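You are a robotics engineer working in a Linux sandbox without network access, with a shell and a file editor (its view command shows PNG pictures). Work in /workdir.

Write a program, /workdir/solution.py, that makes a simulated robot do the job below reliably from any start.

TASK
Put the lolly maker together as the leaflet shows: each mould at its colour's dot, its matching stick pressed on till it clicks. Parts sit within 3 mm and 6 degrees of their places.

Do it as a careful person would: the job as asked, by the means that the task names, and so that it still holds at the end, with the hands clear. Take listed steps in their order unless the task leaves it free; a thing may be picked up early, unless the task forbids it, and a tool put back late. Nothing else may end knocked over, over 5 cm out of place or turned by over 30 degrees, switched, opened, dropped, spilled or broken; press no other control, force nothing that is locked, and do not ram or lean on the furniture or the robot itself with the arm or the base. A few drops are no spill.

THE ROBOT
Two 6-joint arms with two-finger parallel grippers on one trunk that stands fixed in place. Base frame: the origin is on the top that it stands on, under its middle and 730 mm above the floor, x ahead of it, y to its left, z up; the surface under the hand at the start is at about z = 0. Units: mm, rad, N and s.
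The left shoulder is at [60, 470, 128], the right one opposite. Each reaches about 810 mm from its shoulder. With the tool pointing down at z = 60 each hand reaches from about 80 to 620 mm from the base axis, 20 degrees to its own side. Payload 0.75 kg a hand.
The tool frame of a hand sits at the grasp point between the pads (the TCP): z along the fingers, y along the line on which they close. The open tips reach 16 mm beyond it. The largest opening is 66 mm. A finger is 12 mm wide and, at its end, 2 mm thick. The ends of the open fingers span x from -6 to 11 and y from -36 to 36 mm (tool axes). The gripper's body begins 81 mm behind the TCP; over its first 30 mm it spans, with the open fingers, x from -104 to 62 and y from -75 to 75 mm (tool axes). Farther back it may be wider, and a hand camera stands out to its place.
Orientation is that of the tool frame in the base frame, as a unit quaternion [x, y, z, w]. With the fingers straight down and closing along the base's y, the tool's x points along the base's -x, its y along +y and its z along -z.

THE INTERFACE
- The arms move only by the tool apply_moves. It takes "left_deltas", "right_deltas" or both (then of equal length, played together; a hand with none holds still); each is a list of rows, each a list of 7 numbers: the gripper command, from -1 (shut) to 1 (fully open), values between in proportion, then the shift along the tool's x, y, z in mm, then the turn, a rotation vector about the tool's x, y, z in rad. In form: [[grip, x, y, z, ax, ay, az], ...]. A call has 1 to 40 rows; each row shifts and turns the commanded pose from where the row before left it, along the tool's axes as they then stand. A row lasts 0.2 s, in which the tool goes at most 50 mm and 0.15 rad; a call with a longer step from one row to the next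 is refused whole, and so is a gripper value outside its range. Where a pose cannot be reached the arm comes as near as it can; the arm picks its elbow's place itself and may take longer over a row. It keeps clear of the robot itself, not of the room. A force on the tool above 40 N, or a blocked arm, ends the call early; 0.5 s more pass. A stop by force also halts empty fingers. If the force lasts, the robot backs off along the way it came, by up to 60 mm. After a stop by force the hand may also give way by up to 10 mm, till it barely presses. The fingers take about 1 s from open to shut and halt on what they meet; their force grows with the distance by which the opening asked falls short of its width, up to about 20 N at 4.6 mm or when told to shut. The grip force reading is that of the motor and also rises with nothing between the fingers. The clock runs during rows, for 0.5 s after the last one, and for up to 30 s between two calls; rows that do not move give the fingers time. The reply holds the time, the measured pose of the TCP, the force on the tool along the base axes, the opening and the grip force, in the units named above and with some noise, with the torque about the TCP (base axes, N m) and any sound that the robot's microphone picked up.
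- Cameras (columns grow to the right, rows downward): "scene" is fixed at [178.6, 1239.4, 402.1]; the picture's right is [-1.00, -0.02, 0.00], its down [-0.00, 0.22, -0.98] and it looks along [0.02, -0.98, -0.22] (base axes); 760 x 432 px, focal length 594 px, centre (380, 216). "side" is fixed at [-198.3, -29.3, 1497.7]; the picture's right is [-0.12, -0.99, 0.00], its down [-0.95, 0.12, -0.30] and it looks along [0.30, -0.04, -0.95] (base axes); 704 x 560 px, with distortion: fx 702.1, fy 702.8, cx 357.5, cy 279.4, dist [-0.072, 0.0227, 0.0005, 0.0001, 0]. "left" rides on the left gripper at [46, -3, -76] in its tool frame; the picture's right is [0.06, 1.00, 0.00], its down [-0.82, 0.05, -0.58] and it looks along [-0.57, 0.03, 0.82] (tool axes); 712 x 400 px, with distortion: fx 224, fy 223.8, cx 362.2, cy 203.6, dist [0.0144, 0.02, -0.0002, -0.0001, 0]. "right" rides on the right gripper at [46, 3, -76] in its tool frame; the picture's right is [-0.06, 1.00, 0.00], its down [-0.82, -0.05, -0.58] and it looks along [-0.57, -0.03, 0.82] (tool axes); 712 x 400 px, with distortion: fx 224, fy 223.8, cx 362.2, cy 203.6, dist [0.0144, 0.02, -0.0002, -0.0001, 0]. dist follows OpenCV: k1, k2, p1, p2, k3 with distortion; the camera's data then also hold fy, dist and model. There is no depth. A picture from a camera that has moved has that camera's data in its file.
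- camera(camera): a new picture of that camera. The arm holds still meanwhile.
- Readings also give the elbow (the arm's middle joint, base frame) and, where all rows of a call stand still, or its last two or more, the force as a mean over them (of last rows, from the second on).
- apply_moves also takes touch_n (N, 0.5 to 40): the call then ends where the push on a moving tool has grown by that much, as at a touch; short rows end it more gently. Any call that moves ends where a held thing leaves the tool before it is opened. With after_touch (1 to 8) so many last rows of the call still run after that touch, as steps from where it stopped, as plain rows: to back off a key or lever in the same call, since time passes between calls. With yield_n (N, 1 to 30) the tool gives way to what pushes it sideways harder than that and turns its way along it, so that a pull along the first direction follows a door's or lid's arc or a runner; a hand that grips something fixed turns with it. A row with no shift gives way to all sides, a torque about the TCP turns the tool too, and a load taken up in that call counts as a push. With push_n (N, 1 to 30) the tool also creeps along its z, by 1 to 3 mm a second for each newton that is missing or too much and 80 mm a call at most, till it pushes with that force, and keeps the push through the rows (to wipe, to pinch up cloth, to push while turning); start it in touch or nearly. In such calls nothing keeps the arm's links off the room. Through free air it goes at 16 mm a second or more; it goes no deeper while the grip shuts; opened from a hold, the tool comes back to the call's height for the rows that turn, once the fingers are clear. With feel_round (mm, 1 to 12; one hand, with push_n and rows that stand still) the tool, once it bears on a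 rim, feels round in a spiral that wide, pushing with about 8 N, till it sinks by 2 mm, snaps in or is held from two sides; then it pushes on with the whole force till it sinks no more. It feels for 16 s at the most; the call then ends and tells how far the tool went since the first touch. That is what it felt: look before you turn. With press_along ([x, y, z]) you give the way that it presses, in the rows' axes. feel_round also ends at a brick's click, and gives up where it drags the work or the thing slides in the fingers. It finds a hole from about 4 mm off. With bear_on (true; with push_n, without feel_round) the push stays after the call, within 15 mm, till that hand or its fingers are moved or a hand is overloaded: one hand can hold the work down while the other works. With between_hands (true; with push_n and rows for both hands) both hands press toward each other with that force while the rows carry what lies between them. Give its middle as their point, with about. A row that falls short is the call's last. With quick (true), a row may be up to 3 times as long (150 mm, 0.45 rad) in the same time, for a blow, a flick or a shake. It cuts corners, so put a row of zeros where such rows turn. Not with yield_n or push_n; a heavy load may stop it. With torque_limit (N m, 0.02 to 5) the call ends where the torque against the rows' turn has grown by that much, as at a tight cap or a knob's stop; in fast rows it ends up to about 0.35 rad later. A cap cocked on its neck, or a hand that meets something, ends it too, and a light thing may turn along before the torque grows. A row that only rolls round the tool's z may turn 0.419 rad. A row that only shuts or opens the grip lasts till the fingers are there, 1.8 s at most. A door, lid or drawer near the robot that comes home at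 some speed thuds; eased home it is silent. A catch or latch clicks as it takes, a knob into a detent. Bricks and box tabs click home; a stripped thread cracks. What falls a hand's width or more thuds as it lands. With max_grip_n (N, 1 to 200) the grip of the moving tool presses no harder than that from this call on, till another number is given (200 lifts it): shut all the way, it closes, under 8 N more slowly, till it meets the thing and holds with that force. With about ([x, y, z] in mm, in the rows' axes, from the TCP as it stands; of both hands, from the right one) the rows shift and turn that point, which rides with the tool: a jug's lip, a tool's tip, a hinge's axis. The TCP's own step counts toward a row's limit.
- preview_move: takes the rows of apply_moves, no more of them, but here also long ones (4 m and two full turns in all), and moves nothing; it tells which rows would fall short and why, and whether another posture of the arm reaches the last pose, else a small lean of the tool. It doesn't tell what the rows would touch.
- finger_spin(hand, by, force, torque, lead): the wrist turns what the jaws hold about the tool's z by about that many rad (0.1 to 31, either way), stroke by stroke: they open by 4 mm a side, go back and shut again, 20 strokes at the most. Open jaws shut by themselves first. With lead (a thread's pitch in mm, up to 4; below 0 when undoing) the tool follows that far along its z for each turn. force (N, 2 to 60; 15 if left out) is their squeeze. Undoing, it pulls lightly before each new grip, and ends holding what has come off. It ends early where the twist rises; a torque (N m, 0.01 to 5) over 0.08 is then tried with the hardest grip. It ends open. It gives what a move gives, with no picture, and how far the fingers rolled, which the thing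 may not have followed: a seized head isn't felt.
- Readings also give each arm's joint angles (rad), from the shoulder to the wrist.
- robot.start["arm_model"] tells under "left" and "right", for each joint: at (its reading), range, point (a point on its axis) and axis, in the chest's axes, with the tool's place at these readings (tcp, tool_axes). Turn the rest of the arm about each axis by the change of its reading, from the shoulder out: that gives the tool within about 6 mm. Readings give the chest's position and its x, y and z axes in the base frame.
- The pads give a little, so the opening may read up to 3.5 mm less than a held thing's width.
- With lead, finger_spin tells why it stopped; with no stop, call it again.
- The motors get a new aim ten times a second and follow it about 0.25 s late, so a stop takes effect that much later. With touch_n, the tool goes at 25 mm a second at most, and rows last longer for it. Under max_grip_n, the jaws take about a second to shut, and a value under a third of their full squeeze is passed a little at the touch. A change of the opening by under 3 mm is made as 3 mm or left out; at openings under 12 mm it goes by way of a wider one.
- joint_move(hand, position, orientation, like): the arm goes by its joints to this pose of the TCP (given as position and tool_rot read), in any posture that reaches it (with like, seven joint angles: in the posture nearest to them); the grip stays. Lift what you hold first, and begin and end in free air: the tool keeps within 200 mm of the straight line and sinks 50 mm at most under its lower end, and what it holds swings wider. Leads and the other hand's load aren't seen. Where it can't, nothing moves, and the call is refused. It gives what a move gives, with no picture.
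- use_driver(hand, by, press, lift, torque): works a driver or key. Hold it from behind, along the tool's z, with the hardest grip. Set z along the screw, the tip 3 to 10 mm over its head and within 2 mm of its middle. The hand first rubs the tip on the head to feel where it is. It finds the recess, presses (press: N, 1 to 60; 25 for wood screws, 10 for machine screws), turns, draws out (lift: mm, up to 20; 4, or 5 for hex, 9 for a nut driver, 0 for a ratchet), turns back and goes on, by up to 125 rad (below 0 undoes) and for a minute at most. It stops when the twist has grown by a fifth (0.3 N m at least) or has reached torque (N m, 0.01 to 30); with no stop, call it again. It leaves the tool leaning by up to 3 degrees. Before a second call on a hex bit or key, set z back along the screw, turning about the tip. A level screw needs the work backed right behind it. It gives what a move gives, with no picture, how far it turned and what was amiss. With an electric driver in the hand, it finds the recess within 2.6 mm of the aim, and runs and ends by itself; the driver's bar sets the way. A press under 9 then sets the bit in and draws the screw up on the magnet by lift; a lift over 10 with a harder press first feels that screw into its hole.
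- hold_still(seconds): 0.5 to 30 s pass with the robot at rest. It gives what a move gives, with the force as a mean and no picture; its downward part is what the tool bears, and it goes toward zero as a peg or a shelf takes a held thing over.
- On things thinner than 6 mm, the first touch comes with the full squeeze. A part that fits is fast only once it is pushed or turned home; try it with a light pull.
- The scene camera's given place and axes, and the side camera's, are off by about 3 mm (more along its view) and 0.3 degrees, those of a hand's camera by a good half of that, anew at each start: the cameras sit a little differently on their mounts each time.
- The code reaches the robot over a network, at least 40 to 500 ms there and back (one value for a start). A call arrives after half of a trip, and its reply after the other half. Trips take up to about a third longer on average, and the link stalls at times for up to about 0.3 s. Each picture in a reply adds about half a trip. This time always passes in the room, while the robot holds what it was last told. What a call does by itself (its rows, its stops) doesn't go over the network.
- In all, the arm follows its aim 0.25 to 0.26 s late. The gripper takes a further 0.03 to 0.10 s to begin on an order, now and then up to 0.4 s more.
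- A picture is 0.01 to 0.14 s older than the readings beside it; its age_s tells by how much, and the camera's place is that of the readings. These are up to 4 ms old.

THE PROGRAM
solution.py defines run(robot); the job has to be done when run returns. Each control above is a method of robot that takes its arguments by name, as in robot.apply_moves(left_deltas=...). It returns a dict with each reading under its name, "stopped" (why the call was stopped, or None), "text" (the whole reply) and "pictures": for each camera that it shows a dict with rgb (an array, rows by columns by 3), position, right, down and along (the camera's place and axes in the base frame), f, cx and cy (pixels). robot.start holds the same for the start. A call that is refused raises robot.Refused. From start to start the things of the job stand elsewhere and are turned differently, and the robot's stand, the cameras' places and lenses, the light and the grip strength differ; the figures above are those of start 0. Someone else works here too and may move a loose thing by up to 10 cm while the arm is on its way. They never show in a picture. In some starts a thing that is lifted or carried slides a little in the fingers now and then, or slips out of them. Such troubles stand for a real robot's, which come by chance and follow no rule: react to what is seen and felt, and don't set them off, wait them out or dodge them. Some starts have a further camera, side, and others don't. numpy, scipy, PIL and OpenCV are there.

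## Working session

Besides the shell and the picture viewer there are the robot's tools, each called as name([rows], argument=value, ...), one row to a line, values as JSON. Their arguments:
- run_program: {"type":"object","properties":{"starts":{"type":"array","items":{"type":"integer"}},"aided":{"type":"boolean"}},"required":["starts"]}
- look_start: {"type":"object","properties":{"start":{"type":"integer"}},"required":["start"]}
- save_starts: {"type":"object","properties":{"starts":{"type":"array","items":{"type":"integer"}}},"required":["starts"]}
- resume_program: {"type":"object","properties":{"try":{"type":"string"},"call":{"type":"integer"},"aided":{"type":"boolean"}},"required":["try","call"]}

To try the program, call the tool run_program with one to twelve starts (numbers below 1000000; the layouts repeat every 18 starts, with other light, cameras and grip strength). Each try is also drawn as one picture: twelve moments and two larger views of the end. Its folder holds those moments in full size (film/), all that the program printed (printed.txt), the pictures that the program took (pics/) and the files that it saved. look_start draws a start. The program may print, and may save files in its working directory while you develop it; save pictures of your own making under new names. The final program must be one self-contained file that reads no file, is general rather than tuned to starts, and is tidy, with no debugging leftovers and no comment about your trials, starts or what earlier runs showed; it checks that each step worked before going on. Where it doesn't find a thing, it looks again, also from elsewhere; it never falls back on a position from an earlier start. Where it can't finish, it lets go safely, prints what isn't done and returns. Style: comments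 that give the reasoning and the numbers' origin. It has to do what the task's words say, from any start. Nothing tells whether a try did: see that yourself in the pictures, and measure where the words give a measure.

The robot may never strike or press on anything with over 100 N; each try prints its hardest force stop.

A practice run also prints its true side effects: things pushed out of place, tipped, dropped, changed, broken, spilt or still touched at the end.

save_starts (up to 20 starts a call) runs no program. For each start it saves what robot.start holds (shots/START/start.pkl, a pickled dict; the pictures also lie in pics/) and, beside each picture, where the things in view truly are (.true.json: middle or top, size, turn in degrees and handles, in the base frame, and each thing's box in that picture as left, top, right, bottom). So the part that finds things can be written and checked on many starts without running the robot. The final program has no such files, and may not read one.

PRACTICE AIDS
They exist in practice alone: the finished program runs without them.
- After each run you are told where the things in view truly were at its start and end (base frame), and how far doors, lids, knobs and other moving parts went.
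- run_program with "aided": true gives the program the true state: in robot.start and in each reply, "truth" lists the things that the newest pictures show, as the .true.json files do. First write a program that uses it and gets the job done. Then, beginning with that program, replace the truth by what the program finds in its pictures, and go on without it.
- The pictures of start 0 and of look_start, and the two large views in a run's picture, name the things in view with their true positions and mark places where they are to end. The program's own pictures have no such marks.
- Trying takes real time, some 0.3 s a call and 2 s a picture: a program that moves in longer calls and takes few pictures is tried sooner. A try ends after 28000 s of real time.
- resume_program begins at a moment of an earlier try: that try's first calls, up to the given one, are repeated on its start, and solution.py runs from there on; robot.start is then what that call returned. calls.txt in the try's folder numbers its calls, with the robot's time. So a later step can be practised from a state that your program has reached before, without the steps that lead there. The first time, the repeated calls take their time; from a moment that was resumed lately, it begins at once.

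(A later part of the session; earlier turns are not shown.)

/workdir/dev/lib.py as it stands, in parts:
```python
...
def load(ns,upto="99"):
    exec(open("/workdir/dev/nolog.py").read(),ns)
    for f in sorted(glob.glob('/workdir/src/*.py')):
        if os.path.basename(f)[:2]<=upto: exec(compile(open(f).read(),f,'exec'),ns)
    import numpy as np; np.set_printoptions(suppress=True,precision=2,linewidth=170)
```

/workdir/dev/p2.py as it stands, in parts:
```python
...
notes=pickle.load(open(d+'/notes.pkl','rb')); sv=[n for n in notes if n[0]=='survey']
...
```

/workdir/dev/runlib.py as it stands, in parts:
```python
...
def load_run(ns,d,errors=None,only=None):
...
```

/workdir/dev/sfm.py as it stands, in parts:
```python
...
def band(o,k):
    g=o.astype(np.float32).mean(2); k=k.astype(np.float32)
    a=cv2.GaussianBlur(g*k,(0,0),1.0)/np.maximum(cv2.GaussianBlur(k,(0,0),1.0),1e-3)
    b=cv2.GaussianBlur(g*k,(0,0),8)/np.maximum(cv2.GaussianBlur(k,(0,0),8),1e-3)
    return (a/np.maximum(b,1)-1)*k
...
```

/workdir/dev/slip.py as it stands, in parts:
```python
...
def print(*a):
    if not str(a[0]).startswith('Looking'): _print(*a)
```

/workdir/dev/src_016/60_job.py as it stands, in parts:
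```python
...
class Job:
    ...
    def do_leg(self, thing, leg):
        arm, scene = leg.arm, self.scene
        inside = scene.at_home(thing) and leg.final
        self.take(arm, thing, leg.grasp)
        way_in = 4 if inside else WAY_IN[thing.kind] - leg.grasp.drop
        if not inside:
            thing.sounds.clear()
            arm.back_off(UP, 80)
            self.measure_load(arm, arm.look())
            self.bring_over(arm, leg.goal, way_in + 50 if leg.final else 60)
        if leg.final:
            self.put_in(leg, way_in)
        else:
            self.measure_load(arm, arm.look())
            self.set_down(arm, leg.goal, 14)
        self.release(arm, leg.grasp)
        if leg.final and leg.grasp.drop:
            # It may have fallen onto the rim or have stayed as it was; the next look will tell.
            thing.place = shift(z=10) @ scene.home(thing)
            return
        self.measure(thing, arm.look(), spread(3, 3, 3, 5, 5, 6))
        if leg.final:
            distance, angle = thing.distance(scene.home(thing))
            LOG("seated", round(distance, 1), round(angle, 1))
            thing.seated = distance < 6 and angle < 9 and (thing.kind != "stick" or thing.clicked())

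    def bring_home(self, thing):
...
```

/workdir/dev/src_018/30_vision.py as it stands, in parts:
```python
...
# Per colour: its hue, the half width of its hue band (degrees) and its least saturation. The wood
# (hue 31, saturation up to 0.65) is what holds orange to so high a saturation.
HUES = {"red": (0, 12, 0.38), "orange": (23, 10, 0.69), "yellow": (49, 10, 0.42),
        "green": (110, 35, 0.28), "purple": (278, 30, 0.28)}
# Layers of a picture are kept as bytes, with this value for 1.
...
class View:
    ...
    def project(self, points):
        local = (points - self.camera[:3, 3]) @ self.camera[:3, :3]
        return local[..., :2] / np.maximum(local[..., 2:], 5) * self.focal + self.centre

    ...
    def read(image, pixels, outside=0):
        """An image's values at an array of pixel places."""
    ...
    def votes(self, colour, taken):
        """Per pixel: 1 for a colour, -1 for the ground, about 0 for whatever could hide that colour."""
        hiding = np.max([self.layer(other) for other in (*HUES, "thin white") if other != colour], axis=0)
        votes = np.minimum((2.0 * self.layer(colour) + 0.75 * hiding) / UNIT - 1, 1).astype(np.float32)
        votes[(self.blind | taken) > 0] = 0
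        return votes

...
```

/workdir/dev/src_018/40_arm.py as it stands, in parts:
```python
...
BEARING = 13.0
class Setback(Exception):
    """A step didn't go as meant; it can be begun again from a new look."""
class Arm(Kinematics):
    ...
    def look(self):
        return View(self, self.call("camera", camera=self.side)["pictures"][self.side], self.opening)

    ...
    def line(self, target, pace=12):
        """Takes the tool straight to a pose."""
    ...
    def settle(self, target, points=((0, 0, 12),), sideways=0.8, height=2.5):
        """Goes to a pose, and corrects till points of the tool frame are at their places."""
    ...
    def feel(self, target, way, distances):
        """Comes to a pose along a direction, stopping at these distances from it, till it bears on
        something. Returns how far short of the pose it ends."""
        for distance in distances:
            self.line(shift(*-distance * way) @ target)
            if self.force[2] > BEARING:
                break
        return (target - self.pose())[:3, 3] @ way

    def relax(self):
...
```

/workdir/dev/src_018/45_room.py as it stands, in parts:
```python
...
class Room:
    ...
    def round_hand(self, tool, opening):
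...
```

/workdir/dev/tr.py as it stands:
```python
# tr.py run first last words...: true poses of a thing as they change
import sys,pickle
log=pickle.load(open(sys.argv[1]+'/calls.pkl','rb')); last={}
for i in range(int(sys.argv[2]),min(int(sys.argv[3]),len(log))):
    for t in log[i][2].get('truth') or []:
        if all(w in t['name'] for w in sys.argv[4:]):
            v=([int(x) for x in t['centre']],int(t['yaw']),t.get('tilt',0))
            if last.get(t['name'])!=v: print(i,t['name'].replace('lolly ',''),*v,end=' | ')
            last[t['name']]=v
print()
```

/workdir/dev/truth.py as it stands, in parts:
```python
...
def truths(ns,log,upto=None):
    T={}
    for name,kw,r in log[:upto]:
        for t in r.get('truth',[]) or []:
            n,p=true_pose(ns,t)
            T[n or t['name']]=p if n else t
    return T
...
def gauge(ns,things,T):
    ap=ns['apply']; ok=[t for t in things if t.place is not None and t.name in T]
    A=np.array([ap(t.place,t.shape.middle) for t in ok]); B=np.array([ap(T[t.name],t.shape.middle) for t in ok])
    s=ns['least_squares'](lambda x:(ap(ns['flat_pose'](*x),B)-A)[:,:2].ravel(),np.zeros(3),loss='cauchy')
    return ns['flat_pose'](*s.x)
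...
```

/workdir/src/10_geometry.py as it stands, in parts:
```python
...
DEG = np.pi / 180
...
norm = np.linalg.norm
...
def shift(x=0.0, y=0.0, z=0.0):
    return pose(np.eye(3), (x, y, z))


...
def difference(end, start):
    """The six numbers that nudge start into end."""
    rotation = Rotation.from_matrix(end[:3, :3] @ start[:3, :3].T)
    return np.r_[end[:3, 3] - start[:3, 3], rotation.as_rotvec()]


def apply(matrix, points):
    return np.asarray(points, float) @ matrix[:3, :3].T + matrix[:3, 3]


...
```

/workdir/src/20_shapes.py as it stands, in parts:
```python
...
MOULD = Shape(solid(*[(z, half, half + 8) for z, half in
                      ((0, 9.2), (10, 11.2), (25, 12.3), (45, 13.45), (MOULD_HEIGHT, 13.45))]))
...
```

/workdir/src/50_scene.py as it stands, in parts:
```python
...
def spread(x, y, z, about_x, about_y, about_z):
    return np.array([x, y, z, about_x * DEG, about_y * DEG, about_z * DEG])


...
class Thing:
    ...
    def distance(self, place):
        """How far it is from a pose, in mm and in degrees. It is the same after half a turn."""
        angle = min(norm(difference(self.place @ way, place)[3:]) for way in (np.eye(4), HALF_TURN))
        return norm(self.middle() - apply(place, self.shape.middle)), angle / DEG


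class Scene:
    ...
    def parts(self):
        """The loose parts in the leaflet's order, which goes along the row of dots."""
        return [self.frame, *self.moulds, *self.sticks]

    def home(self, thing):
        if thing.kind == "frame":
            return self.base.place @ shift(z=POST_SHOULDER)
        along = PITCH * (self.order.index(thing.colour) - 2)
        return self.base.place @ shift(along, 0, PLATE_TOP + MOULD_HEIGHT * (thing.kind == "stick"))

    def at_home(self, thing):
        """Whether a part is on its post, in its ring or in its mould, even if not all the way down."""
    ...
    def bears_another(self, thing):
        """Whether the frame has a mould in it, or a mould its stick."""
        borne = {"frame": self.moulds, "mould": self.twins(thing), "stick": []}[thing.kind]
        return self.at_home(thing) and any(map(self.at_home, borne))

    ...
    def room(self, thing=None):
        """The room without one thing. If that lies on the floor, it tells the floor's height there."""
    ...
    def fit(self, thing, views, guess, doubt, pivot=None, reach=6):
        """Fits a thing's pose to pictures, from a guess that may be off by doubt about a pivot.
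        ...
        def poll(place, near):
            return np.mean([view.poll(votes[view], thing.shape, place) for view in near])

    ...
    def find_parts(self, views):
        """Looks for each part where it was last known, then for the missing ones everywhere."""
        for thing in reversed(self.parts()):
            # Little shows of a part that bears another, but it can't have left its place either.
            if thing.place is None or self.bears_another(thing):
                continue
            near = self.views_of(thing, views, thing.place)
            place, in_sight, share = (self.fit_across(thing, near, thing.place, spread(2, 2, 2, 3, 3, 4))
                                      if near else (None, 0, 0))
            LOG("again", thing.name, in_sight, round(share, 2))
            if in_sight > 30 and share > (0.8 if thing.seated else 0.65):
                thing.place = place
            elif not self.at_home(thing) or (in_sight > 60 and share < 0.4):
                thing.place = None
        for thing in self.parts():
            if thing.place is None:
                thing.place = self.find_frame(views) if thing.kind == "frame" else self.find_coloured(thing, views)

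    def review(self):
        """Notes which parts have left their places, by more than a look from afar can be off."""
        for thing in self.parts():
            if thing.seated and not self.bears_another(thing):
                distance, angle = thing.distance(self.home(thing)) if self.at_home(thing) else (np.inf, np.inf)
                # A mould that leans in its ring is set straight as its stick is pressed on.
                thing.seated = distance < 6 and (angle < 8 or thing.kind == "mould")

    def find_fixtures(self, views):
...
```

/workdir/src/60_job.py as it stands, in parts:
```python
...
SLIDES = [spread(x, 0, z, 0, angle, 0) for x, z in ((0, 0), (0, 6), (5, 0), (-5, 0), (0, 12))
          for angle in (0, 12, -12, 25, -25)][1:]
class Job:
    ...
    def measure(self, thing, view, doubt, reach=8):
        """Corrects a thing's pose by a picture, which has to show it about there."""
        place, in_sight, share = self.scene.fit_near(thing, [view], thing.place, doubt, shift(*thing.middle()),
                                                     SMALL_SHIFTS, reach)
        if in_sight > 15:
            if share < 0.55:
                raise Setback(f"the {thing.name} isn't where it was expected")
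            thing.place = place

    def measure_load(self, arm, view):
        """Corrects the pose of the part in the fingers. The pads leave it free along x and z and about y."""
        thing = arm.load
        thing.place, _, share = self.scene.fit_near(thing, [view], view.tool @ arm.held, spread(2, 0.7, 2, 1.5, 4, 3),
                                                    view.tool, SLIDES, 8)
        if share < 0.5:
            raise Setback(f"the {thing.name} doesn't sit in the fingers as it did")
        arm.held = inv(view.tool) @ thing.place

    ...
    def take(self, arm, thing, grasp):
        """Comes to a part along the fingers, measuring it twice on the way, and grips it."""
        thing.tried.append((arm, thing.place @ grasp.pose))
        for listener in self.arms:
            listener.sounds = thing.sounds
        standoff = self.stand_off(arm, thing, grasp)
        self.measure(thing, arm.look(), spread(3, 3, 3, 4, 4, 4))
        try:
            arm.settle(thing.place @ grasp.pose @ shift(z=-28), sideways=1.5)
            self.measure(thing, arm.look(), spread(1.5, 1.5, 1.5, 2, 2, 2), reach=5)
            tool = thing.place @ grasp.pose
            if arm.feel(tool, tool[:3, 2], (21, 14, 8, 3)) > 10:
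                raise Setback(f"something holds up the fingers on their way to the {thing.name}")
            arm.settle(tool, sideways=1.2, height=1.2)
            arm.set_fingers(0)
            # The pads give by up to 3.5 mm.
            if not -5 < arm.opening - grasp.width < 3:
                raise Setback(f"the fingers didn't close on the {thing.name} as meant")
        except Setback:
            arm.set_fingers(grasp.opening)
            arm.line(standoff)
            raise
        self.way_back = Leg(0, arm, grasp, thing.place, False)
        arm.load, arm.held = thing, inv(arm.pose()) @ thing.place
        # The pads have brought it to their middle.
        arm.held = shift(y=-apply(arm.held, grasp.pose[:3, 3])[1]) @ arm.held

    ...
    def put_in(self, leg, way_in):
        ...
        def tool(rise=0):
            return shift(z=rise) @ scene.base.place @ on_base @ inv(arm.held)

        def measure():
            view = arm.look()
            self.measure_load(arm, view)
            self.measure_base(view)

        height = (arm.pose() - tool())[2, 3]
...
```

View /workdir/v/t.png

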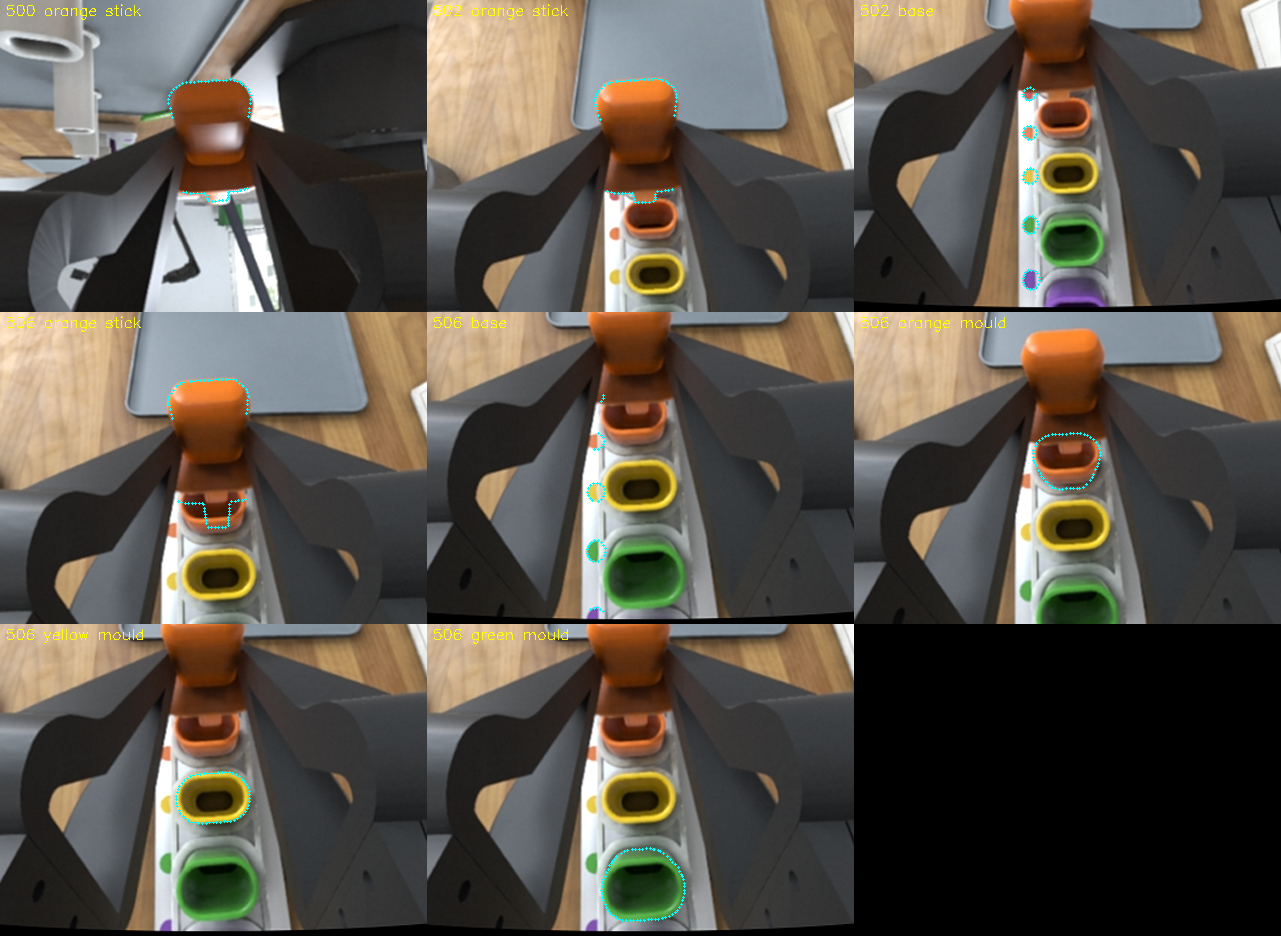

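```bash
cd /workdir && cat > dev/s13.py <<'E'
# in-hand fits: error before and after, for the ones that moved much
import sys,pickle,glob; sys.path.insert(0,'dev'); import numpy as np,truth,lib; lib.load(globals(),'55')
rows=[]
for d in [d for a in sys.argv[1:] for d in sorted(glob.glob(f'runs/{a}*'))]:
    try: log=pickle.load(open(d+'/calls.pkl','rb')); notes=pickle.load(open(d+'/notes.pkl','rb'))
    except Exception: continue
    sc=Scene(); TH={t.name:t for t in [sc.base,sc.frame,sc.holders]+sc.moulds+sc.sticks}
    sv=[n for n in notes if n[0]=='survey'][0]
    for k,p in sv[1].items(): TH[k].place=p
    G=truth.gauge(globals(),list(TH.values()),truth.truths(globals(),log,sv[2])); leg=None
    for k,w,i in notes:
        if k=='leg': leg=w; idx=0
        if k=='fit' and leg and w[0]==leg[0]:
            name,guess,place,n,share,vn=w; side='left' if leg[1][0]=='L' else 'right'
            if log[vn][2][side+'_grasp_force']<10: continue
            idx+=1; T=truth.truths(globals(),log,vn+1)
            if name not in T: continue
            t=G@T[name]; m=TH[name].shape.middle; c={'stick':-10,'mould':41,'frame':16}[TH[name].kind]
            def err(p):
                tilt=lambda p: np.degrees(np.arccos(np.clip(p[2,2],-1,1)))
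                return norm(apply(p,(0,0,c))-apply(t,(0,0,c))), abs(tilt(p)-tilt(t))
            mv=norm(apply(place,m)-apply(guess,m)),norm(difference(place,guess)[3:])/DEG
            rows.append((d[5:],vn,TH[name].kind,leg[1],leg[3],idx,n,share,*mv,*err(guess),*err(place)))
pickle.dump(rows,open('/tmp/s13.pkl','wb'))
for r in rows:
    if r[8]>4 or r[9]>6 or r[13]>5: print('%s %d %s %s %d #%d n%d sh%.2f mv %.0f/%.0f  before %.0f/%.0f after %.0f/%.0f'%r)
import collections
S=collections.defaultdict(list)
for r in rows: S[r[2],r[3][1:3] if r[2]=='stick' and r[3][1]=='b' else r[3][1],min(r[5],3)].append(r[6:])
for k in sorted(S): v=np.array(S[k]); print(k,len(v),'n,sh med',np.median(v[:,:2],0).round(2),'90%: before',np.percentile(v[:,4:6],90,0).round(1),'after',np.percentile(v[:,6:8],90,0).round(1))
E
python3 dev/s13.py 015 016 017 018 020
```

```text
Traceback (most recent call last):
  File "/workdir/dev/s13.py", line 15, in <module>
    if log[vn][2][side+'_grasp_force']<10: continue
       ~~~~~~~~~~^^^^^^^^^^^^^^^^^^^^^
KeyError: 'left_grasp_force'
```

```bash
cd /workdir && python3 - <<'E'
s=open('dev/s13.py').read()
s=s.replace("if log[vn][2][side+'_grasp_force']<10: continue","if [r[2] for r in log[:vn] if side+'_grasp_force' in r[2]][-1][side+'_grasp_force']<10: continue")
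open('dev/s13.py','w').write(s)
E
python3 dev/s13.py 015 016 017 018 020
```

```text
015_start10 176 mould Ly15 1 #2 n101 sh0.87 mv 0/8  before 3/1 after 3/1
015_start7 295 mould Ry0 1 #1 n82 sh0.91 mv 2/2  before 2/4 after 1/5
015_start7 354 mould Ry0 1 #1 n83 sh0.83 mv 10/3  before 12/5 after 4/8
015_start8 392 mould Ry0 1 #1 n83 sh0.89 mv 1/2  before 3/5 after 4/5
015_start8 562 stick Rx0 1 #1 n41 sh0.93 mv 5/12  before 5/14 after 3/2
015_start9 500 stick Rx0 1 #1 n36 sh0.83 mv 2/3  before 3/9 after 2/6
015_start9 580 stick Rx0 1 #1 n37 sh0.84 mv 4/19  before 3/11 after 4/0
015_start9 586 stick Rx0 1 #2 n29 sh0.90 mv 3/5  before 4/12 after 3/7
016_start11 140 frame Rx0 1 #3 n785 sh0.72 mv 7/1  before 6/1 after 4/0
016_start11 1400 stick Rby105 0 #1 n138 sh0.18 mv 18/34  before 25/55 after 15/22
016_start12 336 mould Ly30 1 #1 n121 sh1.00 mv 1/6  before 2/2 after 1/1
016_start15 751 stick Rx0 1 #1 n38 sh0.89 mv 4/6  before 7/15 after 4/10
016_start15 755 stick Rx0 1 #2 n36 sh0.81 mv 1/0  before 3/6 after 2/7
016_start16 404 mould Ry0 1 #1 n88 sh0.84 mv 4/4  before 10/12 after 8/13
016_start17 768 mould Ry0 1 #1 n60 sh0.92 mv 3/5  before 2/2 after 4/7
017_start11 414 mould Ly30 1 #2 n124 sh0.97 mv 1/7  before 3/1 after 2/0
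017_start11 921 stick Rx0 1 #1 n32 sh0.84 mv 7/10  before 4/1 after 8/7
017_start11 925 stick Rx0 1 #2 n37 sh0.95 mv 5/4  before 6/6 after 5/3
017_start11 1074 stick Rx0 1 #1 n30 sh0.90 mv 7/20  before 4/0 after 9/12
017_start11 1078 stick Rx0 1 #2 n39 sh0.90 mv 2/2  before 7/15 after 8/13
017_start13 656 mould Ry0 1 #1 n82 sh0.88 mv 2/3  before 5/5 after 4/7
017_start13 832 mould Lx0 0 #1 n69 sh0.90 mv 5/1  before 4/0 after 1/1
017_start14 871 stick Ry70 1 #1 n113 sh0.88 mv 13/33  before 16/33 after 2/0
017_start14 873 stick Ry70 1 #2 n107 sh0.95 mv 5/12  before 7/11 after 4/1
017_start14 1279 stick Ry105 0 #1 n158 sh0.73 mv 20/34  before 24/38 after 2/4
017_start14 1281 stick Ry105 0 #2 n149 sh0.83 mv 4/6  before 5/8 after 2/2
018_start30 362 stick Rby135 0 #1 n46 sh0.96 mv 4/5  before 6/4 after 2/1
018_start31 111 frame Lx0 0 #1 n777 sh0.77 mv 6/0  before 5/0 after 1/0
018_start31 301 mould Ry0 1 #1 n82 sh0.93 mv 2/2  before 3/4 after 2/6
018_start31 362 mould Ry0 1 #1 n84 sh0.85 mv 2/2  before 6/9 after 5/10
018_start31 364 mould Ry0 1 #2 n94 sh0.77 mv 4/8  before 4/10 after 1/3
018_start34 347 mould Ry0 1 #1 n82 sh0.73 mv 2/3  before 4/5 after 3/7
018_start35 389 stick Rby75 0 #1 n170 sh0.79 mv 0/6  before 1/0 after 1/0
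018_start35 655 stick Rby120 0 #1 n166 sh0.00 mv 0/0  before 45/67 after 45/67
018_start36 623 stick Rx0 1 #1 n51 sh1.00 mv 1/15  before 3/21 after 2/5
018_start37 679 stick Rby105 0 #1 n170 sh0.08 mv 7/7  before 27/57 after 22/51
018_start38 357 mould Ry0 1 #1 n86 sh0.70 mv 5/4  before 10/12 after 7/15
018_start38 359 mould Ry0 1 #2 n100 sh0.92 mv 5/14  before 8/15 after 3/1
020_start34 498 stick Ry63 1 #3 n164 sh0.80 mv 2/13  before 2/1 after 3/12
020_start41 506 stick Ry57 1 #3 n37 sh0.78 mv 5/10  before 2/0 after 7/11
020_start41 637 stick Ry0 1 #1 n38 sh0.89 mv 4/13  before 6/32 after 6/20
020_start41 640 stick Ry0 1 #2 n36 sh0.94 mv 3/8  before 8/27 after 4/19
020_start41 1074 mould Ry30 0 #1 n41 sh0.12 mv 2/1  before 3/9 after 5/8
020_start41 1155 mould Ly30 0 #1 n88 sh0.53 mv 4/1  before 1/4 after 5/3
020_start41 1229 mould Ly45 0 #1 n79 sh0.99 mv 1/9  before 1/2 after 1/0
020_start43 313 mould Ry0 1 #1 n84 sh0.86 mv 2/1  before 1/4 after 1/5
020_start43 376 mould Ry0 1 #1 n83 sh0.71 mv 17/3  before 18/4 after 2/4
020_start43 496 stick Rby135 0 #2 n32 sh0.66 mv 7/26  before 3/5 after 5/21
020_start44 424 mould Ry0 1 #1 n81 sh0.91 mv 1/1  before 6/5 after 5/5
020_start45 308 mould Ry0 1 #1 n82 sh0.93 mv 7/2  before 6/1 after 2/1
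020_start45 310 mould Ry0 1 #2 n80 sh0.78 mv 1/8  before 2/0 after 2/3
020_start50 213 mould Ly15 1 #2 n100 sh0.91 mv 1/7  before 2/1 after 2/1
020_start50 319 mould Ry0 1 #2 n82 sh0.87 mv 2/8  before 3/1 after 3/3
020_start53 520 stick Rx0 1 #1 n36 sh0.81 mv 1/9  before 2/14 after 2/5
020_start53 523 stick Rx0 1 #2 n37 sh0.95 mv 3/27  before 1/3 after 7/23
020_start53 763 stick Rx0 1 #1 n39 sh0.85 mv 1/9  before 1/14 after 1/4
('frame', 'x', 1) 85 n,sh med [711.    0.8] 90%: before [3.8 0.8] after [3.8 1. ]
('frame', 'x', 2) 76 n,sh med [714.     0.79] 90%: before [3.1 0.9] after [3.1 0.8]
('frame', 'x', 3) 39 n,sh med [711.     0.72] 90%: before [3.8 0.9] after [3.2 0.8]
('mould', 'x', 1) 79 n,sh med [74.    0.99] 90%: before [2.8 1.3] after [2.5 1.8]
('mould', 'x', 2) 71 n,sh med [74.    0.94] 90%: before [2.6 1.8] after [2.1 1.7]
('mould', 'x', 3) 29 n,sh med [72.    0.93] 90%: before [2.  1.8] after [2.1 1.9]
('mould', 'y', 1) 202 n,sh med [101.     0.95] 90%: before [4.1 2.8] after [4.1 3.3]
('mould', 'y', 2) 181 n,sh med [101.     0.92] 90%: before [3.6 2.9] after [3.4 3.1]
('mould', 'y', 3) 155 n,sh med [101.     0.92] 90%: before [2.8 3.6] after [2.8 2.9]
('stick', 'by', 1) 121 n,sh med [141.     0.94] 90%: before [3.4 2.2] after [2.8 1.2]
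('stick', 'by', 2) 102 n,sh med [140.     0.93] 90%: before [3.6 1.1] after [3.7 1. ]
('stick', 'x', 1) 157 n,sh med [41.    0.93] 90%: before [3.3 1.9] after [2.6 2.6]
('stick', 'x', 2) 157 n,sh med [40.    0.93] 90%: before [2.9 2.5] after [2.9 2.3]
('stick', 'x', 3) 6 n,sh med [45.    0.98] 90%: before [2.8 1.1] after [2.8 1.1]
('stick', 'y', 1) 193 n,sh med [166.     0.93] 90%: before [3.1 1.7] after [2.8 1.6]
('stick', 'y', 2) 180 n,sh med [165.     0.89] 90%: before [3.5 1. ] after [3.8 1.1]
('stick', 'y', 3) 169 n,sh med [165.     0.89] 90%: before [3.8 1.3] after [3.9 1.6]
```

```bash
cd /workdir && python3 dev/ins.py runs/020_start41 1276 1292 m | cut -c1-130 | tail -14; python3 dev/tr.py runs/020_start41 1030 1292 orange stick | cut -c1-900; cat dev/p2.py; cat dev/runlib.py; python3 - <<'E'
import sys,pickle,glob; sys.path.insert(0,'dev'); import numpy as np,lib; lib.load(globals(),'55')
A={'mould':[],'stick':[]}
for d in sorted(glob.glob('runs/01[5-8]*')+glob.glob('runs/020*')):
    try: notes=pickle.load(open(d+'/notes.pkl','rb'))
    except Exception: continue
    for k,w,i in notes:
        if k=='survey':
            sc=Scene(); sc.base.place=w['base']
            for t in sc.parts(): t.place=w.get(t.name)
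            for t in sc.moulds+sc.sticks:
                if sc.at_home(t) and not sc.bears_another(t): A[t.kind].append(t.distance(sc.home(t)))
for k,v in A.items(): print(k,len(v),np.percentile(v,[50,90,95,99],axis=0).round(1).T)
E
```

```text
1282   r rows11 [282.3 -49.6 165.9] F[-1. -1. -9.] o54.7 g0.1  
1283 fit orange mould n46 sh0.98 moved 1.4/2.1 z15.5 0.8,-0.1,-0.5 ax1.5 ro2.5
1284 seated 0.9 1.9
1284 LEG orange stick Ly45 12.3 True
1284   r rows18 [ 300.8 -476.9  257.3] F[11.  0.  5.] o54.7 g0.1  
1285   l rows12 [252.7 183.3  92.3] F[ 4. -2.  6.] o36.0 g0.1  
1286 fit orange stick n139 sh0.91 moved 8.5/26.0 z21.3 0.0,-0.8,-0.6 ax3.9 ro1.4
1287   l rows12 [253.3 170.2  44.4] F[-17.  13.  27.] o36.0 g0.0  
1288 settle 0 [[3.5, -3.5, 10.5]]
1288 fit orange stick n150 sh0.89 moved 0.1/3.8 z21.2 0.1,-0.8,-0.7 ax0.3 ro1.6
1289   l rows3 [255.1 170.   48.4] F[3. 1. 3.] o36.0 g0.1 stopped in row 3 (left hand): the force on the tool passed its limit at 
1290   l rows3 [254.5 169.6  48.4] F[1. 1. 4.] o36.0 g0.1  
1291   l rows9 [257.1 174.3 101.4] F[-1.  2. -8.] o36.0 g0.1  
1292 setback stopped in row 3 (left hand): the force on the tool passed its limit at 40 N (the readings are from after the stop); 
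1030 orange stick [279, -54, 110] -90 34 | 1063 orange stick [280, -54, 110] -90 34 | 1072 orange stick [282, -53, 110] -90 33 | 1073 orange stick [282, -43, 183] -90 6 | 1075 orange stick [282, -43, 234] -90 6 | 1076 orange stick [281, -43, 209] -90 6 | 1077 orange stick [282, -43, 169] -90 6 | 1078 orange stick [282, -44, 170] -91 6 | 1079 orange stick [281, -44, 166] -91 6 | 1080 orange stick [282, -44, 159] -91 6 | 1081 orange stick [282, -44, 153] -90 6 | 1082 orange stick [282, -45, 146] -90 6 | 1083 orange stick [281, -44, 141] -90 6 | 1084 orange stick [281, -45, 133] -90 5 | 1085 orange stick [281, -45, 127] -90 5 | 1086 orange stick [281, -45, 121] -91 5 | 1087 orange stick [280, -45, 118] -91 6 | 1088 orange stick [280, -46, 117] -91 8 | 1089 orange stick [280, -46, 118] -91 8 | 1093 orange stick [280, -52, 111] -90 31 | 1153 orange stick [280, -52, 112] -90 31 | 1154 orange s
import sys,time,pickle; sys.path.insert(0,'dev'); import lib,runlib,truth,draw; lib.load(globals(),'55')
# p2.py run K: replays the K-th survey with the others known; shows the fits for the missing ones
d=sys.argv[1]; K=int(sys.argv[2])
notes=pickle.load(open(d+'/notes.pkl','rb')); sv=[n for n in notes if n[0]=='survey']
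log=pickle.load(open(d+'/calls.pkl','rb')); end=sv[K][2]
cams=[i for i in range(end) if log[i][0]=='camera'][-24:]
log,arms,views=runlib.load_run(globals(),d,only=cams); vs=list(views.values())
T=truth.truths(globals(),log,end)
sc=Scene(); sc.set_order(tuple(HUES)); sc.find_fixtures(vs)
for t in [sc.base]+sc.parts(): t.place=sv[K][1].get(t.name)
if len(sys.argv)>3:
    for t in sc.parts():
        if t.name in sys.argv[3:]: t.place=None
tiles=[]
for t in sc.parts():
    if t.place is None:
        h=sc.home(t); near=sc.views_of(t,vs,h); p,n,s=sc.fit_across(t,near,h,spread(8,8,8,12,12,15))
        print(t.name,'home fit',n,round(s,2),difference(p,h).round(2),[ (v.n,)+tuple(np.round(sc.fit(t,[v],p,spread(1.5,1.5,1,.7,.7,1),reach=4)[1:],2).tolist()) for v in near])
        tiles+=[draw.crop(globals(),v,[t],apply(p,t.shape.middle),178,130,1.6,places=[p]) for v in near]
        t.place=sc.find_frame(vs) if t.kind=='frame' else sc.find_coloured(t,vs)
        print('found',truth.report(globals(),[sc.base]+sc.parts(),T))
if tiles:
    while len(tiles)%3: tiles.append(0*tiles[0])
    cv2.imwrite('v/t.png',np.vstack([np.hstack(tiles[i:i+3]) for i in range(0,len(tiles),3)])[...,::-1])
# helpers to replay a recorded run offline
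import pickle,glob,cv2,numpy as np,os
def load_run(ns,d,errors=None,only=None):
    log=pickle.load(open(d+'/calls.pkl','rb'))
    start=log[0][2]
    arms={s:ns['Kinematics'](start,s) for s in('left','right')}
    if errors is None and os.path.exists(d+'/notes.pkl'):
        for n in pickle.load(open(d+'/notes.pkl','rb')):
            if n[0]=='cal': errors=n[1]
    if errors:
        for s in arms: arms[s].set_errors(errors[s].copy())
    views={}; files={s:[f for f in sorted(glob.glob(f'{d}/pics/*_{s}.png'),key=lambda f:int(os.path.basename(f).split('_')[0])) if not os.path.basename(f).startswith('000')] for s in arms}
    op={}
    for i,(name,kw,r) in enumerate(log):
        for s in arms: op[s]=r.get(s+'_opening',op.get(s))
        if name=='camera' and kw['camera'] in arms:
            s=kw['camera']; f=files[s].pop(0)
            if only is not None and i not in only: continue
            p=dict(r['pictures'][s]); p['rgb']=cv2.imread(f)[...,::-1].copy()
            v=ns['View'](arms[s],p,op[s]); v.n=i; v.file=f; views[i]=v
    return log,arms,views
mould 327 [[ 1.7  2.5  2.9  4. ]
 [ 2.4  4.5  5.6 10.4]]
stick 299 [[1.3 2.6 3.4 4.7]
 [1.6 3.7 5.  7.6]]
```

```bash
cd /workdir && python3 dev/tr.py runs/020_start41 1060 1292 orange mould | cut -c1-500; python3 dev/ins.py runs/020_start42 262 275 m | cut -c1-130; python3 dev/ins.py runs/020_start40 130 134 | cut -c1-130; python3 dev/tr.py runs/020_start40 100 140 frame | rev | cut -c1-250 | rev;  python3 dev/p2.py runs/020_start41 1 "orange stick" | cut -c1-400
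```

```text
1060 orange mould [280, -55, 58] 90 13 | 1072 orange mould [281, -55, 58] 90 12 | 1073 orange mould [281, -56, 143] 90 6 | 1074 orange mould [281, -55, 143] 90 6 | 1075 orange mould [282, -55, 194] 90 6 | 1076 orange mould [280, -55, 169] 90 6 | 1077 orange mould [281, -56, 130] 90 6 | 1078 orange mould [281, -56, 130] 89 6 | 1079 orange mould [280, -56, 126] 89 6 | 1080 orange mould [281, -56, 120] 89 6 | 1081 orange mould [282, -57, 114] 90 6 | 1082 orange mould [281, -57, 107] 90 6 | 1083 ora
261 fit green mould n96 sh0.99 moved 2.0/1.1 z2.8 0.9,0.6,-2.2 ax0.8 ro0.4
262   l rows7 [313.7 263.6 104.8] F[  8. -13.  -1.] o54.9 g0.0  
263   l rows1 [312.7 265.1 103.4] F[ 10. -13.  -0.] o54.9 g0.1  
264 settle 1 [[-0.0, -0.1, 0.8]]
264 fit green mould n130 sh1.00 moved 1.2/0.4 z3.5 0.8,-0.5,-1.5 ax0.8 ro0.5
265   l rows2 [312.4 267.4  99.4] F[ 10. -11.  -0.] o54.9 g0.0  
266   l rows2 [313.  271.   90.3] F[ 1. -2.  6.] o54.9 g0.0  
267   l rows1 [312.4 273.6  85.4] F[ 1. -2.  6.] o54.9 g0.0  
268   l rows1 [312.7 275.9  80.9] F[ 0. -3.  6.] o54.9 g0.2  
269   l rows1 [313.1 278.1  78.5] F[ 3. -3.  6.] o54.9 g0.0  
270 settle 0 [[0.6, 0.1, -0.3]]
270   l rows3 [312.9 278.3  78. ] F[-1.  1.  4.] o41.9 g33.0  
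271   l rows13 [312.2 278.7 155.8] F[ 1. -1. -9.] o41.9 g33.4  
272 fit green mould n123 sh0.98 moved 1.2/1.0 z82.7 1.2,-0.4,-1.3 ax2.4 ro1.4
273   l rows32 [ 274.3 -143.1  156. ] F[-13.  27.  -7.] o41.9 g32.6  
274 fit green mould n123 sh0.97 moved 0.9/1.5 z81.9 -1.9,0.2,-1.1 ax1.1 ro1.5
274 fit base n9 sh1.00 moved 0.5/0.4 z-0.2 -1.7,-0.2,-0.2 ax0.0 ro0.4
274 fit yellow mould n32 sh1.00 moved 0.4/0.3 z15.1 -2.1,0.5,-0.9 ax0.8 ro0.7
275 setback the pose is out of reach
275   l rows1 [ 274.4 -143.2  154.7] F[-12.  28.  -6.] o41.9 g33.1  
131 settle 1 [[0.1, 0.5, -0.4]]
131 fit frame n803 sh0.07 moved 1.1/1.4 z1.1 19.2,-68.7,1.1 ax0.8 ro1.4
134 setback the frame isn't where it was expected
orange stick home fit 154 0.33 [ 0.01 -0.14  0.81 -0.04  0.08  0.02] [(525, 27.0, 0.52), (527, 27.0, 0.41), (529, 35.0, 0.57), (537, 39.0, 0.08), (554, 26.0, 0.12)]
found orange stick 5 0.94
found bb:0.5/0 ff:1.9/1 rm:0.6/2 om:1.3/14 ym:0.9/1 gm:1.0/3 pm:1.1/2 rs:1.3/1 os:0.2/1 ys:0.8/1 gs:0.7/1 ps:0.6/1bash: rev: command not found
bash: rev: command not found
Exception ignored on flushing sys.stdout:
BrokenPipeError: [Errno 32] Broken pipe
```

```bash
cd /workdir && python3 dev/ins.py runs/020_start43 364 379 md | cut -c1-130; python3 dev/tr.py runs/020_start43 364 380 purple mould
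```

```text
364 fit purple mould n66 sh0.98 moved 2.2/4.7 z0.5 0.1,1.9,0.3 ax4.7 ro0.8
365   r rows8 [182.1   2.7  99.6] F[ 6. 22.  1.] o55.1 g0.0  
366   r rows1 [181.1   2.8  99.5] F[ 5. 20. -1.] o55.1 g0.1  
367   r rows1 [181.1   1.3 100.8] F[ 6. 22.  1.] o55.1 g0.0  
368 settle 2 [[0.9, -0.1, 0.5]]
368 fit purple mould n94 sh0.86 moved 2.9/3.3 z-0.5 2.8,2.1,-0.8 ax6.3 ro2.4
369   r rows3 [180.8   2.   91.9] F[1. 4. 6.] o55.1 g0.1  
370   r rows1 [180.6   3.1  85.2] F[2. 4. 7.] o55.1 g0.1  
371   r rows2 [181.5   2.8  79.3] F[0. 4. 7.] o55.1 g0.0  
372   r rows1 [181.5   3.2  75.4] F[1. 5. 7.] o55.1 g0.0  
373   r rows1 [182.    3.4  71.8] F[2. 5. 8.] o55.1 g0.1  
374 settle 0 [[-0.1, -0.4, 0.4]]
374   r rows3 [183.    4.8  71.4] F[ 1. 12. 11.] o42.2 g20.1  
375   r rows14 [183.4   3.6 150.2] F[ -0.  -1. -10.] o42.0 g19.0  
376 fit purple mould n83 sh0.71 moved 16.7/3.1 z61.5 0.6,1.3,1.3 ax4.1 ro2.0
377   r rows13 [ 289.4 -182.5  207.1] F[-5. -7. -3.] o42.0 g19.3  
378 fit purple mould n89 sh0.81 moved 1.9/4.1 z118.1 0.4,0.0,-0.1 ax11.6 ro0.7
378 fit base n15 sh1.00 moved 0.4/0.0 z0.4 -0.3,-0.6,0.4 ax0.1 ro0.5
378 fit red mould n22 sh0.95 moved 2.7/0.7 z15.0 -0.4,-1.5,-1.0 ax1.0 ro2.5
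378 fit orange mould n28 sh0.93 moved 1.4/0.7 z16.4 -0.0,-0.0,0.3 ax1.5 ro1.1
378 fit yellow mould n19 sh0.95 moved 0.5/0.1 z16.1 0.7,-1.1,0.0 ax1.2 ro1.5
379   r rows7 [ 290.7 -184.   167.1] F[10. 14.  4.] o42.0 g19.2  
380 settle 0 [[0.6, 0.4, 2.2]]
364 purple mould [181, 0, 41] -119 0 | 374 purple mould [183, 0, 41] -119 1 | 375 purple mould [184, -1, 101] -117 2 | 377 purple mould [290, -192, 159] -91 7 | 379 purple mould [292, -190, 119] -91 3 | 
```

View /workdir/v/t.png

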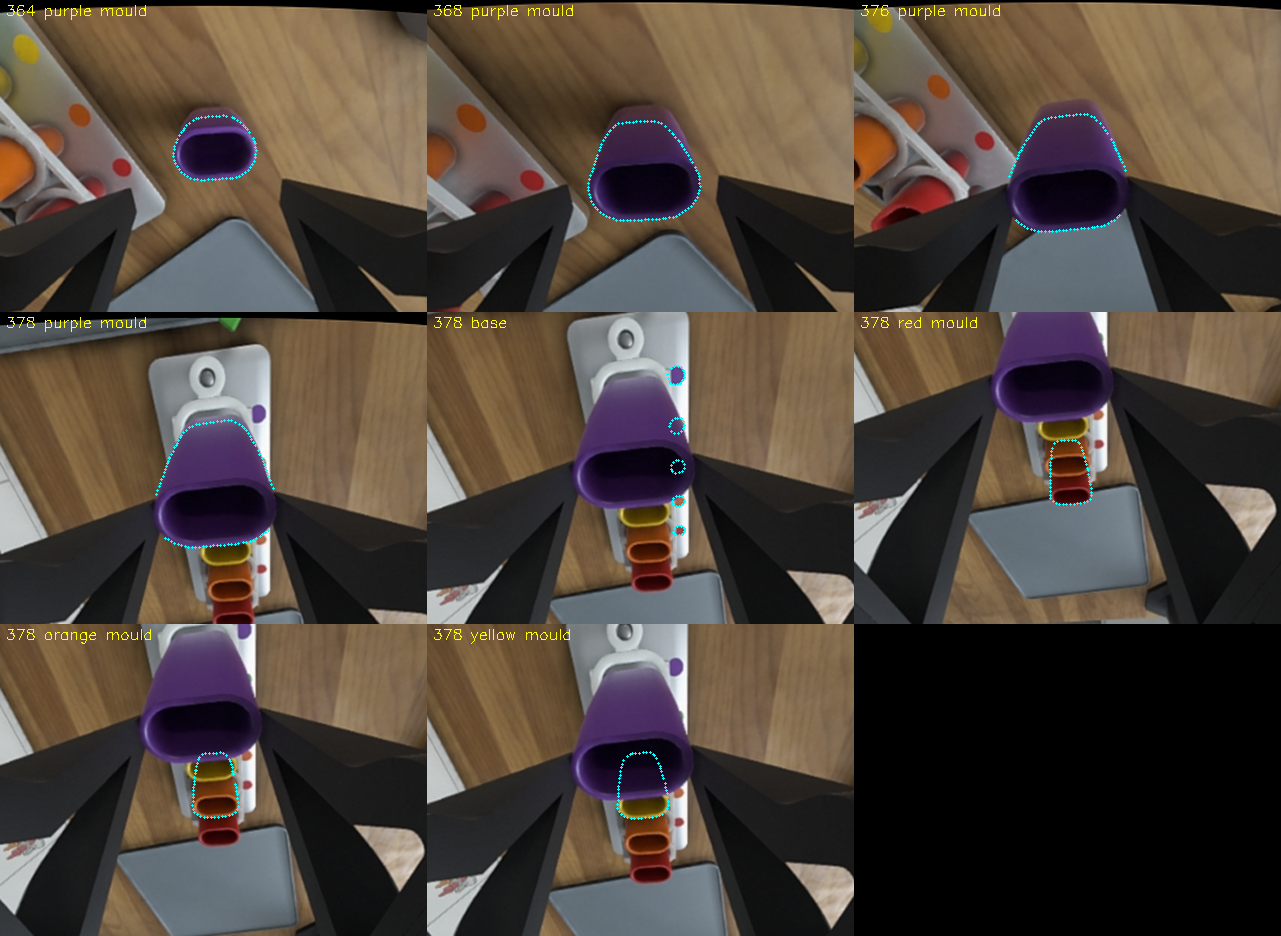

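```bash
cd /workdir && cat > dev/s14.py <<'E'
# replays single-picture fits of purple things with other hue bands
import sys,pickle,glob; sys.path.insert(0,'dev'); import numpy as np,truth,lib,runlib,collections; lib.load(globals(),'55')
R=collections.defaultdict(list); bands=[(278,30,.28),(288,40,.28),(293,45,.28),(293,45,.22)]
for d in [d for a in sys.argv[1:] for d in sorted(glob.glob(f'runs/{a}*'))]:
    notes=pickle.load(open(d+'/notes.pkl','rb'))
    fits=[(w,i) for k,w,i in notes if k=='fit' and w[0].startswith('purple') and w[3]>45]
    fits=[f for f in fits if f[0][0]=='purple mould'][:9]+[f for f in fits if f[0][0]=='purple stick'][:5]
    log,arms,views=runlib.load_run(globals(),d,only={w[5] for w,i in fits})
    sc=Scene(); TH={t.name:t for t in [sc.base,sc.frame,sc.holders]+sc.moulds+sc.sticks}
    sv=[n for n in notes if n[0]=='survey'][0]
    for k,p in sv[1].items(): TH[k].place=p
    G=truth.gauge(globals(),list(TH.values()),truth.truths(globals(),log,sv[2]))
    for (name,guess,place,n,share,vn),i in fits:
        T=truth.truths(globals(),log,vn+1); v=views[vn]; th=TH[name]
        for k,t in TH.items():
            if k in T and k!='holders': t.place=G@T[k]
        t=G@T[name]; c={'stick':-10,'mould':41}[th.kind]; tilt=lambda p: np.degrees(np.arccos(np.clip(p[2,2],-1,1)))
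        for b in bands:
            HUES['purple']=b; v.layers.clear()
            p,n,s=sc.fit(th,[v],place,spread(3,3,3,4,4,4),reach=8)
            R[th.kind,b].append((norm(apply(p,(0,0,c))-apply(t,(0,0,c))),abs(tilt(p)-tilt(t)),s))
for k in sorted(R): v=np.array(R[k]); print(k,len(v),'mean',v.mean(0).round(2),'90%',np.percentile(v[:,:2],90,0).round(1),'10% share',np.percentile(v[:,2],10).round(2))
E
python3 - <<'E'
import sys; sys.path.insert(0,'dev'); import lib,runlib; lib.load(globals(),'55')
log,arms,views=runlib.load_run(globals(),'runs/020_start43',only=[368]); v=views[368]
import pickle; w=[w for k,w,i in pickle.load(open('runs/020_start43/notes.pkl','rb')) if k=='fit' and w[5]==368][0]
x,y=v.project(apply(w[2],(0,0,0))).astype(int); hsv=cv2.cvtColor(v.rgb.astype(np.float32),cv2.COLOR_RGB2HSV)
print([tuple(np.round(hsv[r,x].astype(float),2).round(2).tolist()) for r in range(y-26,y+6,3)])
E
python3 dev/s14.py 018 020
```

```text
[(15.0, 0.37, 65.0), (352.8, 0.34, 73.0), (338.4, 0.34, 73.0), (324.44, 0.36, 74.0), (313.33, 0.39, 70.0), (302.31, 0.39, 67.0), (300.0, 0.42, 67.0), (293.79, 0.45, 65.0), (292.0, 0.45, 66.0), (286.88, 0.47, 68.0), (287.27, 0.49, 67.0)]
('mould', (278, 30, 0.28)) 198 mean [2.5  7.91 0.95] 90% [4.  5.6] 10% share 0.86
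('mould', (288, 40, 0.28)) 198 mean [2.35 7.42 0.96] 90% [3.8 3.5] 10% share 0.9
('mould', (293, 45, 0.22)) 198 mean [2.3  7.2  0.97] 90% [3.6 2. ] 10% share 0.92
('mould', (293, 45, 0.28)) 198 mean [2.33 7.28 0.97] 90% [3.7 2.6] 10% share 0.9
('stick', (278, 30, 0.28)) 110 mean [2.43 1.39 0.96] 90% [3.2 1.9] 10% share 0.94
('stick', (288, 40, 0.28)) 110 mean [2.41 1.38 0.96] 90% [3.2 1.9] 10% share 0.94
('stick', (293, 45, 0.22)) 110 mean [2.33 1.3  0.95] 90% [2.9 1.8] 10% share 0.92
('stick', (293, 45, 0.28)) 110 mean [2.41 1.37 0.96] 90% [3.2 1.9] 10% share 0.94
```

```bash
cd /workdir && sed -e "s/purple/green/g" -e "s/bands=\[.*\]$/bands=[(110,35,.28),(106,39,.28),(103,42,.28),(103,42,.24)]/" -e "s/abs(tilt(p)-tilt(t))/min(abs(tilt(p)-tilt(t)),20)/" dev/s14.py > dev/s15.py && python3 dev/s15.py 018 020
```

```text
('mould', (103, 42, 0.24)) 198 mean [1.82 0.77 1.  ] 90% [3.1 1.2] 10% share 0.99
('mould', (103, 42, 0.28)) 198 mean [1.98 0.83 0.99] 90% [3.5 1.3] 10% share 0.98
('mould', (106, 39, 0.28)) 198 mean [1.98 0.83 1.  ] 90% [3.5 1.3] 10% share 0.98
('mould', (110, 35, 0.28)) 198 mean [1.99 0.83 0.99] 90% [3.6 1.3] 10% share 0.98
('stick', (103, 42, 0.24)) 110 mean [1.3  0.87 0.95] 90% [2.2 1.6] 10% share 0.91
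('stick', (103, 42, 0.28)) 110 mean [1.32 0.83 0.96] 90% [2.2 1.4] 10% share 0.92
('stick', (106, 39, 0.28)) 110 mean [1.35 0.81 0.96] 90% [2.2 1.5] 10% share 0.92
('stick', (110, 35, 0.28)) 110 mean [1.38 0.81 0.96] 90% [2.3 1.5] 10% share 0.92
```

```bash
cd /workdir && cat > dev/sub.py <<'E'
def sub(p,*pairs):
    s=open(p).read()
    for a,b in pairs:
        assert s.count(a)==1,(p,a,s.count(a))
        s=s.replace(a,b)
    open(p,'w').write(s)
E
cp -r src dev/src_020; python3 - <<'E'
import sys; sys.path.insert(0,'dev'); from sub import sub
sub('src/30_vision.py',
('''is what holds orange to so high a saturation.
''','''is what holds orange to so high a saturation. Purple turns pink
# where it mirrors the wood, hence its wide band.
'''),
('"purple": (278, 30, 0.28)','"purple": (293, 45, 0.28)'))
sub('src/40_arm.py',
('''            self.line(shift(*-distance * way) @ target)
            if self.force[2] > BEARING:
                break
''','''            if self.force[2] > BEARING:
                break
            self.line(shift(*-distance * way) @ target)
'''))
sub('src/50_scene.py',
('''            elif not self.at_home(thing) or (in_sight > 60 and share < 0.4):
                thing.place = None
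''','''            elif not self.at_home(thing):
                thing.place = None
            elif in_sight > 60 and share < 0.4:
                # A stick that lies across its mould spoils that one's outline, but leaves it its colour.
                if thing.kind != "mould" or sum(view.poll(view.votes(thing.colour, 0), MOULD, thing.place) for view in near) < 0:
                    thing.place = None
'''),
('''                # A mould that leans in its ring is set straight as its stick is pressed on.
                thing.seated = distance < 6 and (angle < 8 or thing.kind == "mould")
''','''                thing.seated = distance < 6 and angle < 9
'''))
sub('src/60_job.py',
('''            if share < 0.55:
                raise Setback(f"the {thing.name} isn't where it was expected")
            thing.place = place
''','''            thing.place = place if share >= 0.55 else None
            if thing.place is None:
                raise Setback(f"the {thing.name} isn't where it was expected")
'''),
('def measure_load(self, arm, view):','def measure_load(self, arm, view, slides=SLIDES):'),
('view.tool, SLIDES, 8)','view.tool, slides, 8)'),
('''        self.measure(thing, arm.look(), spread(3, 3, 3, 4, 4, 4))
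''','''        self.measure(thing, arm.look(), spread(3, 3, 3, 4, 4, 4))
        if self.scene.room(thing).round_hand(thing.place @ grasp.pose, grasp.opening) < -2:
            raise Setback(f"the {thing.name} lies so that the hand has no room")
'''),
('''        def measure():
            view = arm.look()
            self.measure_load(arm, view)
''','''        def measure(slides):
            view = arm.look()
            self.measure_load(arm, view, slides)
'''),
('''        measure()
        for _ in range(4):
            arm.settle(tool(way_in + 7), sideways=2)
            measure()
''','''        measure(SLIDES)
        for caught in range(4):
            arm.settle(tool(way_in + 7), sideways=2)
            # This near, the edges behind a part can pass for its own. So a big slide is looked for
            # only after it has caught on something.
            measure(SLIDES if caught else ())
'''))
E
sed -n '/def put_in/,/def release/p' src/60_job.py
```

```text
    def put_in(self, leg, way_in):
        """Lowers the part in the fingers into its place from way_in above it, trying anew if it catches."""
        arm, thing, scene = leg.arm, leg.arm.load, self.scene
        on_base = inv(scene.base.place) @ leg.goal

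        def tool(rise=0):
            return shift(z=rise) @ scene.base.place @ on_base @ inv(arm.held)

        def measure(slides):
            view = arm.look()
            self.measure_load(arm, view, slides)
            self.measure_base(view)

        height = (arm.pose() - tool())[2, 3]
        if thing.kind == "stick" and height < 8:
            # Its plug is in the mould, which guides it better than the little that shows of it could.
            self.measure_base(arm.look())
            arm.settle(tool(max(height, 2)), apply(arm.held, LEADING["stick"]), 2.5)
            self.press(arm, tool())
            return
        measure(SLIDES)
        for caught in range(4):
            arm.settle(tool(way_in + 7), sideways=2)
            # This near, the edges behind a part can pass for its own. So a big slide is looked for
            # only after it has caught on something.
            measure(SLIDES if caught else ())
            leading = apply(arm.held, LEADING[thing.kind])
            arm.settle(tool(way_in + 4), leading, 1.0 if thing.kind == "frame" else 1.3)
            if thing.kind != "stick":
                short = arm.feel(tool(), -UP, [*np.arange(way_in - 1, 3, -6), 2, 0, -2, -4, -6, -8, -10])
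                LOG("short", round(short, 1), arm.force)
                if short < 4.5:
                    return
            # Over its last 30 mm a stick rubs in its mould and would lift it, so from there it only goes on.
            elif arm.feel(tool(), -UP, np.arange(way_in, 12 - leg.grasp.drop, -6)) + leg.grasp.drop < 45:
                if not leg.grasp.drop:
                    self.press(arm, tool())
                return
            LOG("retry")
            arm.line(shift(z=way_in + 7 - (arm.pose() - tool())[2, 3]) @ arm.pose(), 6)
        raise Setback(f"the {thing.name} doesn't go down to its place")

    @staticmethod
    def press(arm, tool):
        """Presses a stick on, a little harder with each step, till it clicks."""
        def height():
            return (arm.pose() - tool)[2, 3]

        aims = np.r_[np.arange(height() - 4, 11, -4), 9, 7, 5, np.arange(3, -30, -1.5)]
        for aim in aims[aims < height() + 2]:
            # A push fit takes up to 25 N, friction reads as 7 more, and the robot stops at 40.
            if (arm.load.clicked() and height() < 3) or arm.force[2] > 33 or norm(arm.force) > 37:
                break
            if aim == 9:
                arm.settle(shift(z=aim) @ tool, apply(arm.held, LEADING["stick"]), 1.0, 5)
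            else:
                arm.line(shift(z=aim) @ tool)
        arm.load.silent_presses += not arm.load.clicked()
        LOG("press", arm.load.clicked(), aim, (arm.pose() - tool)[:3, 3], arm.force)

    @staticmethod
    def release(arm, grasp):
```

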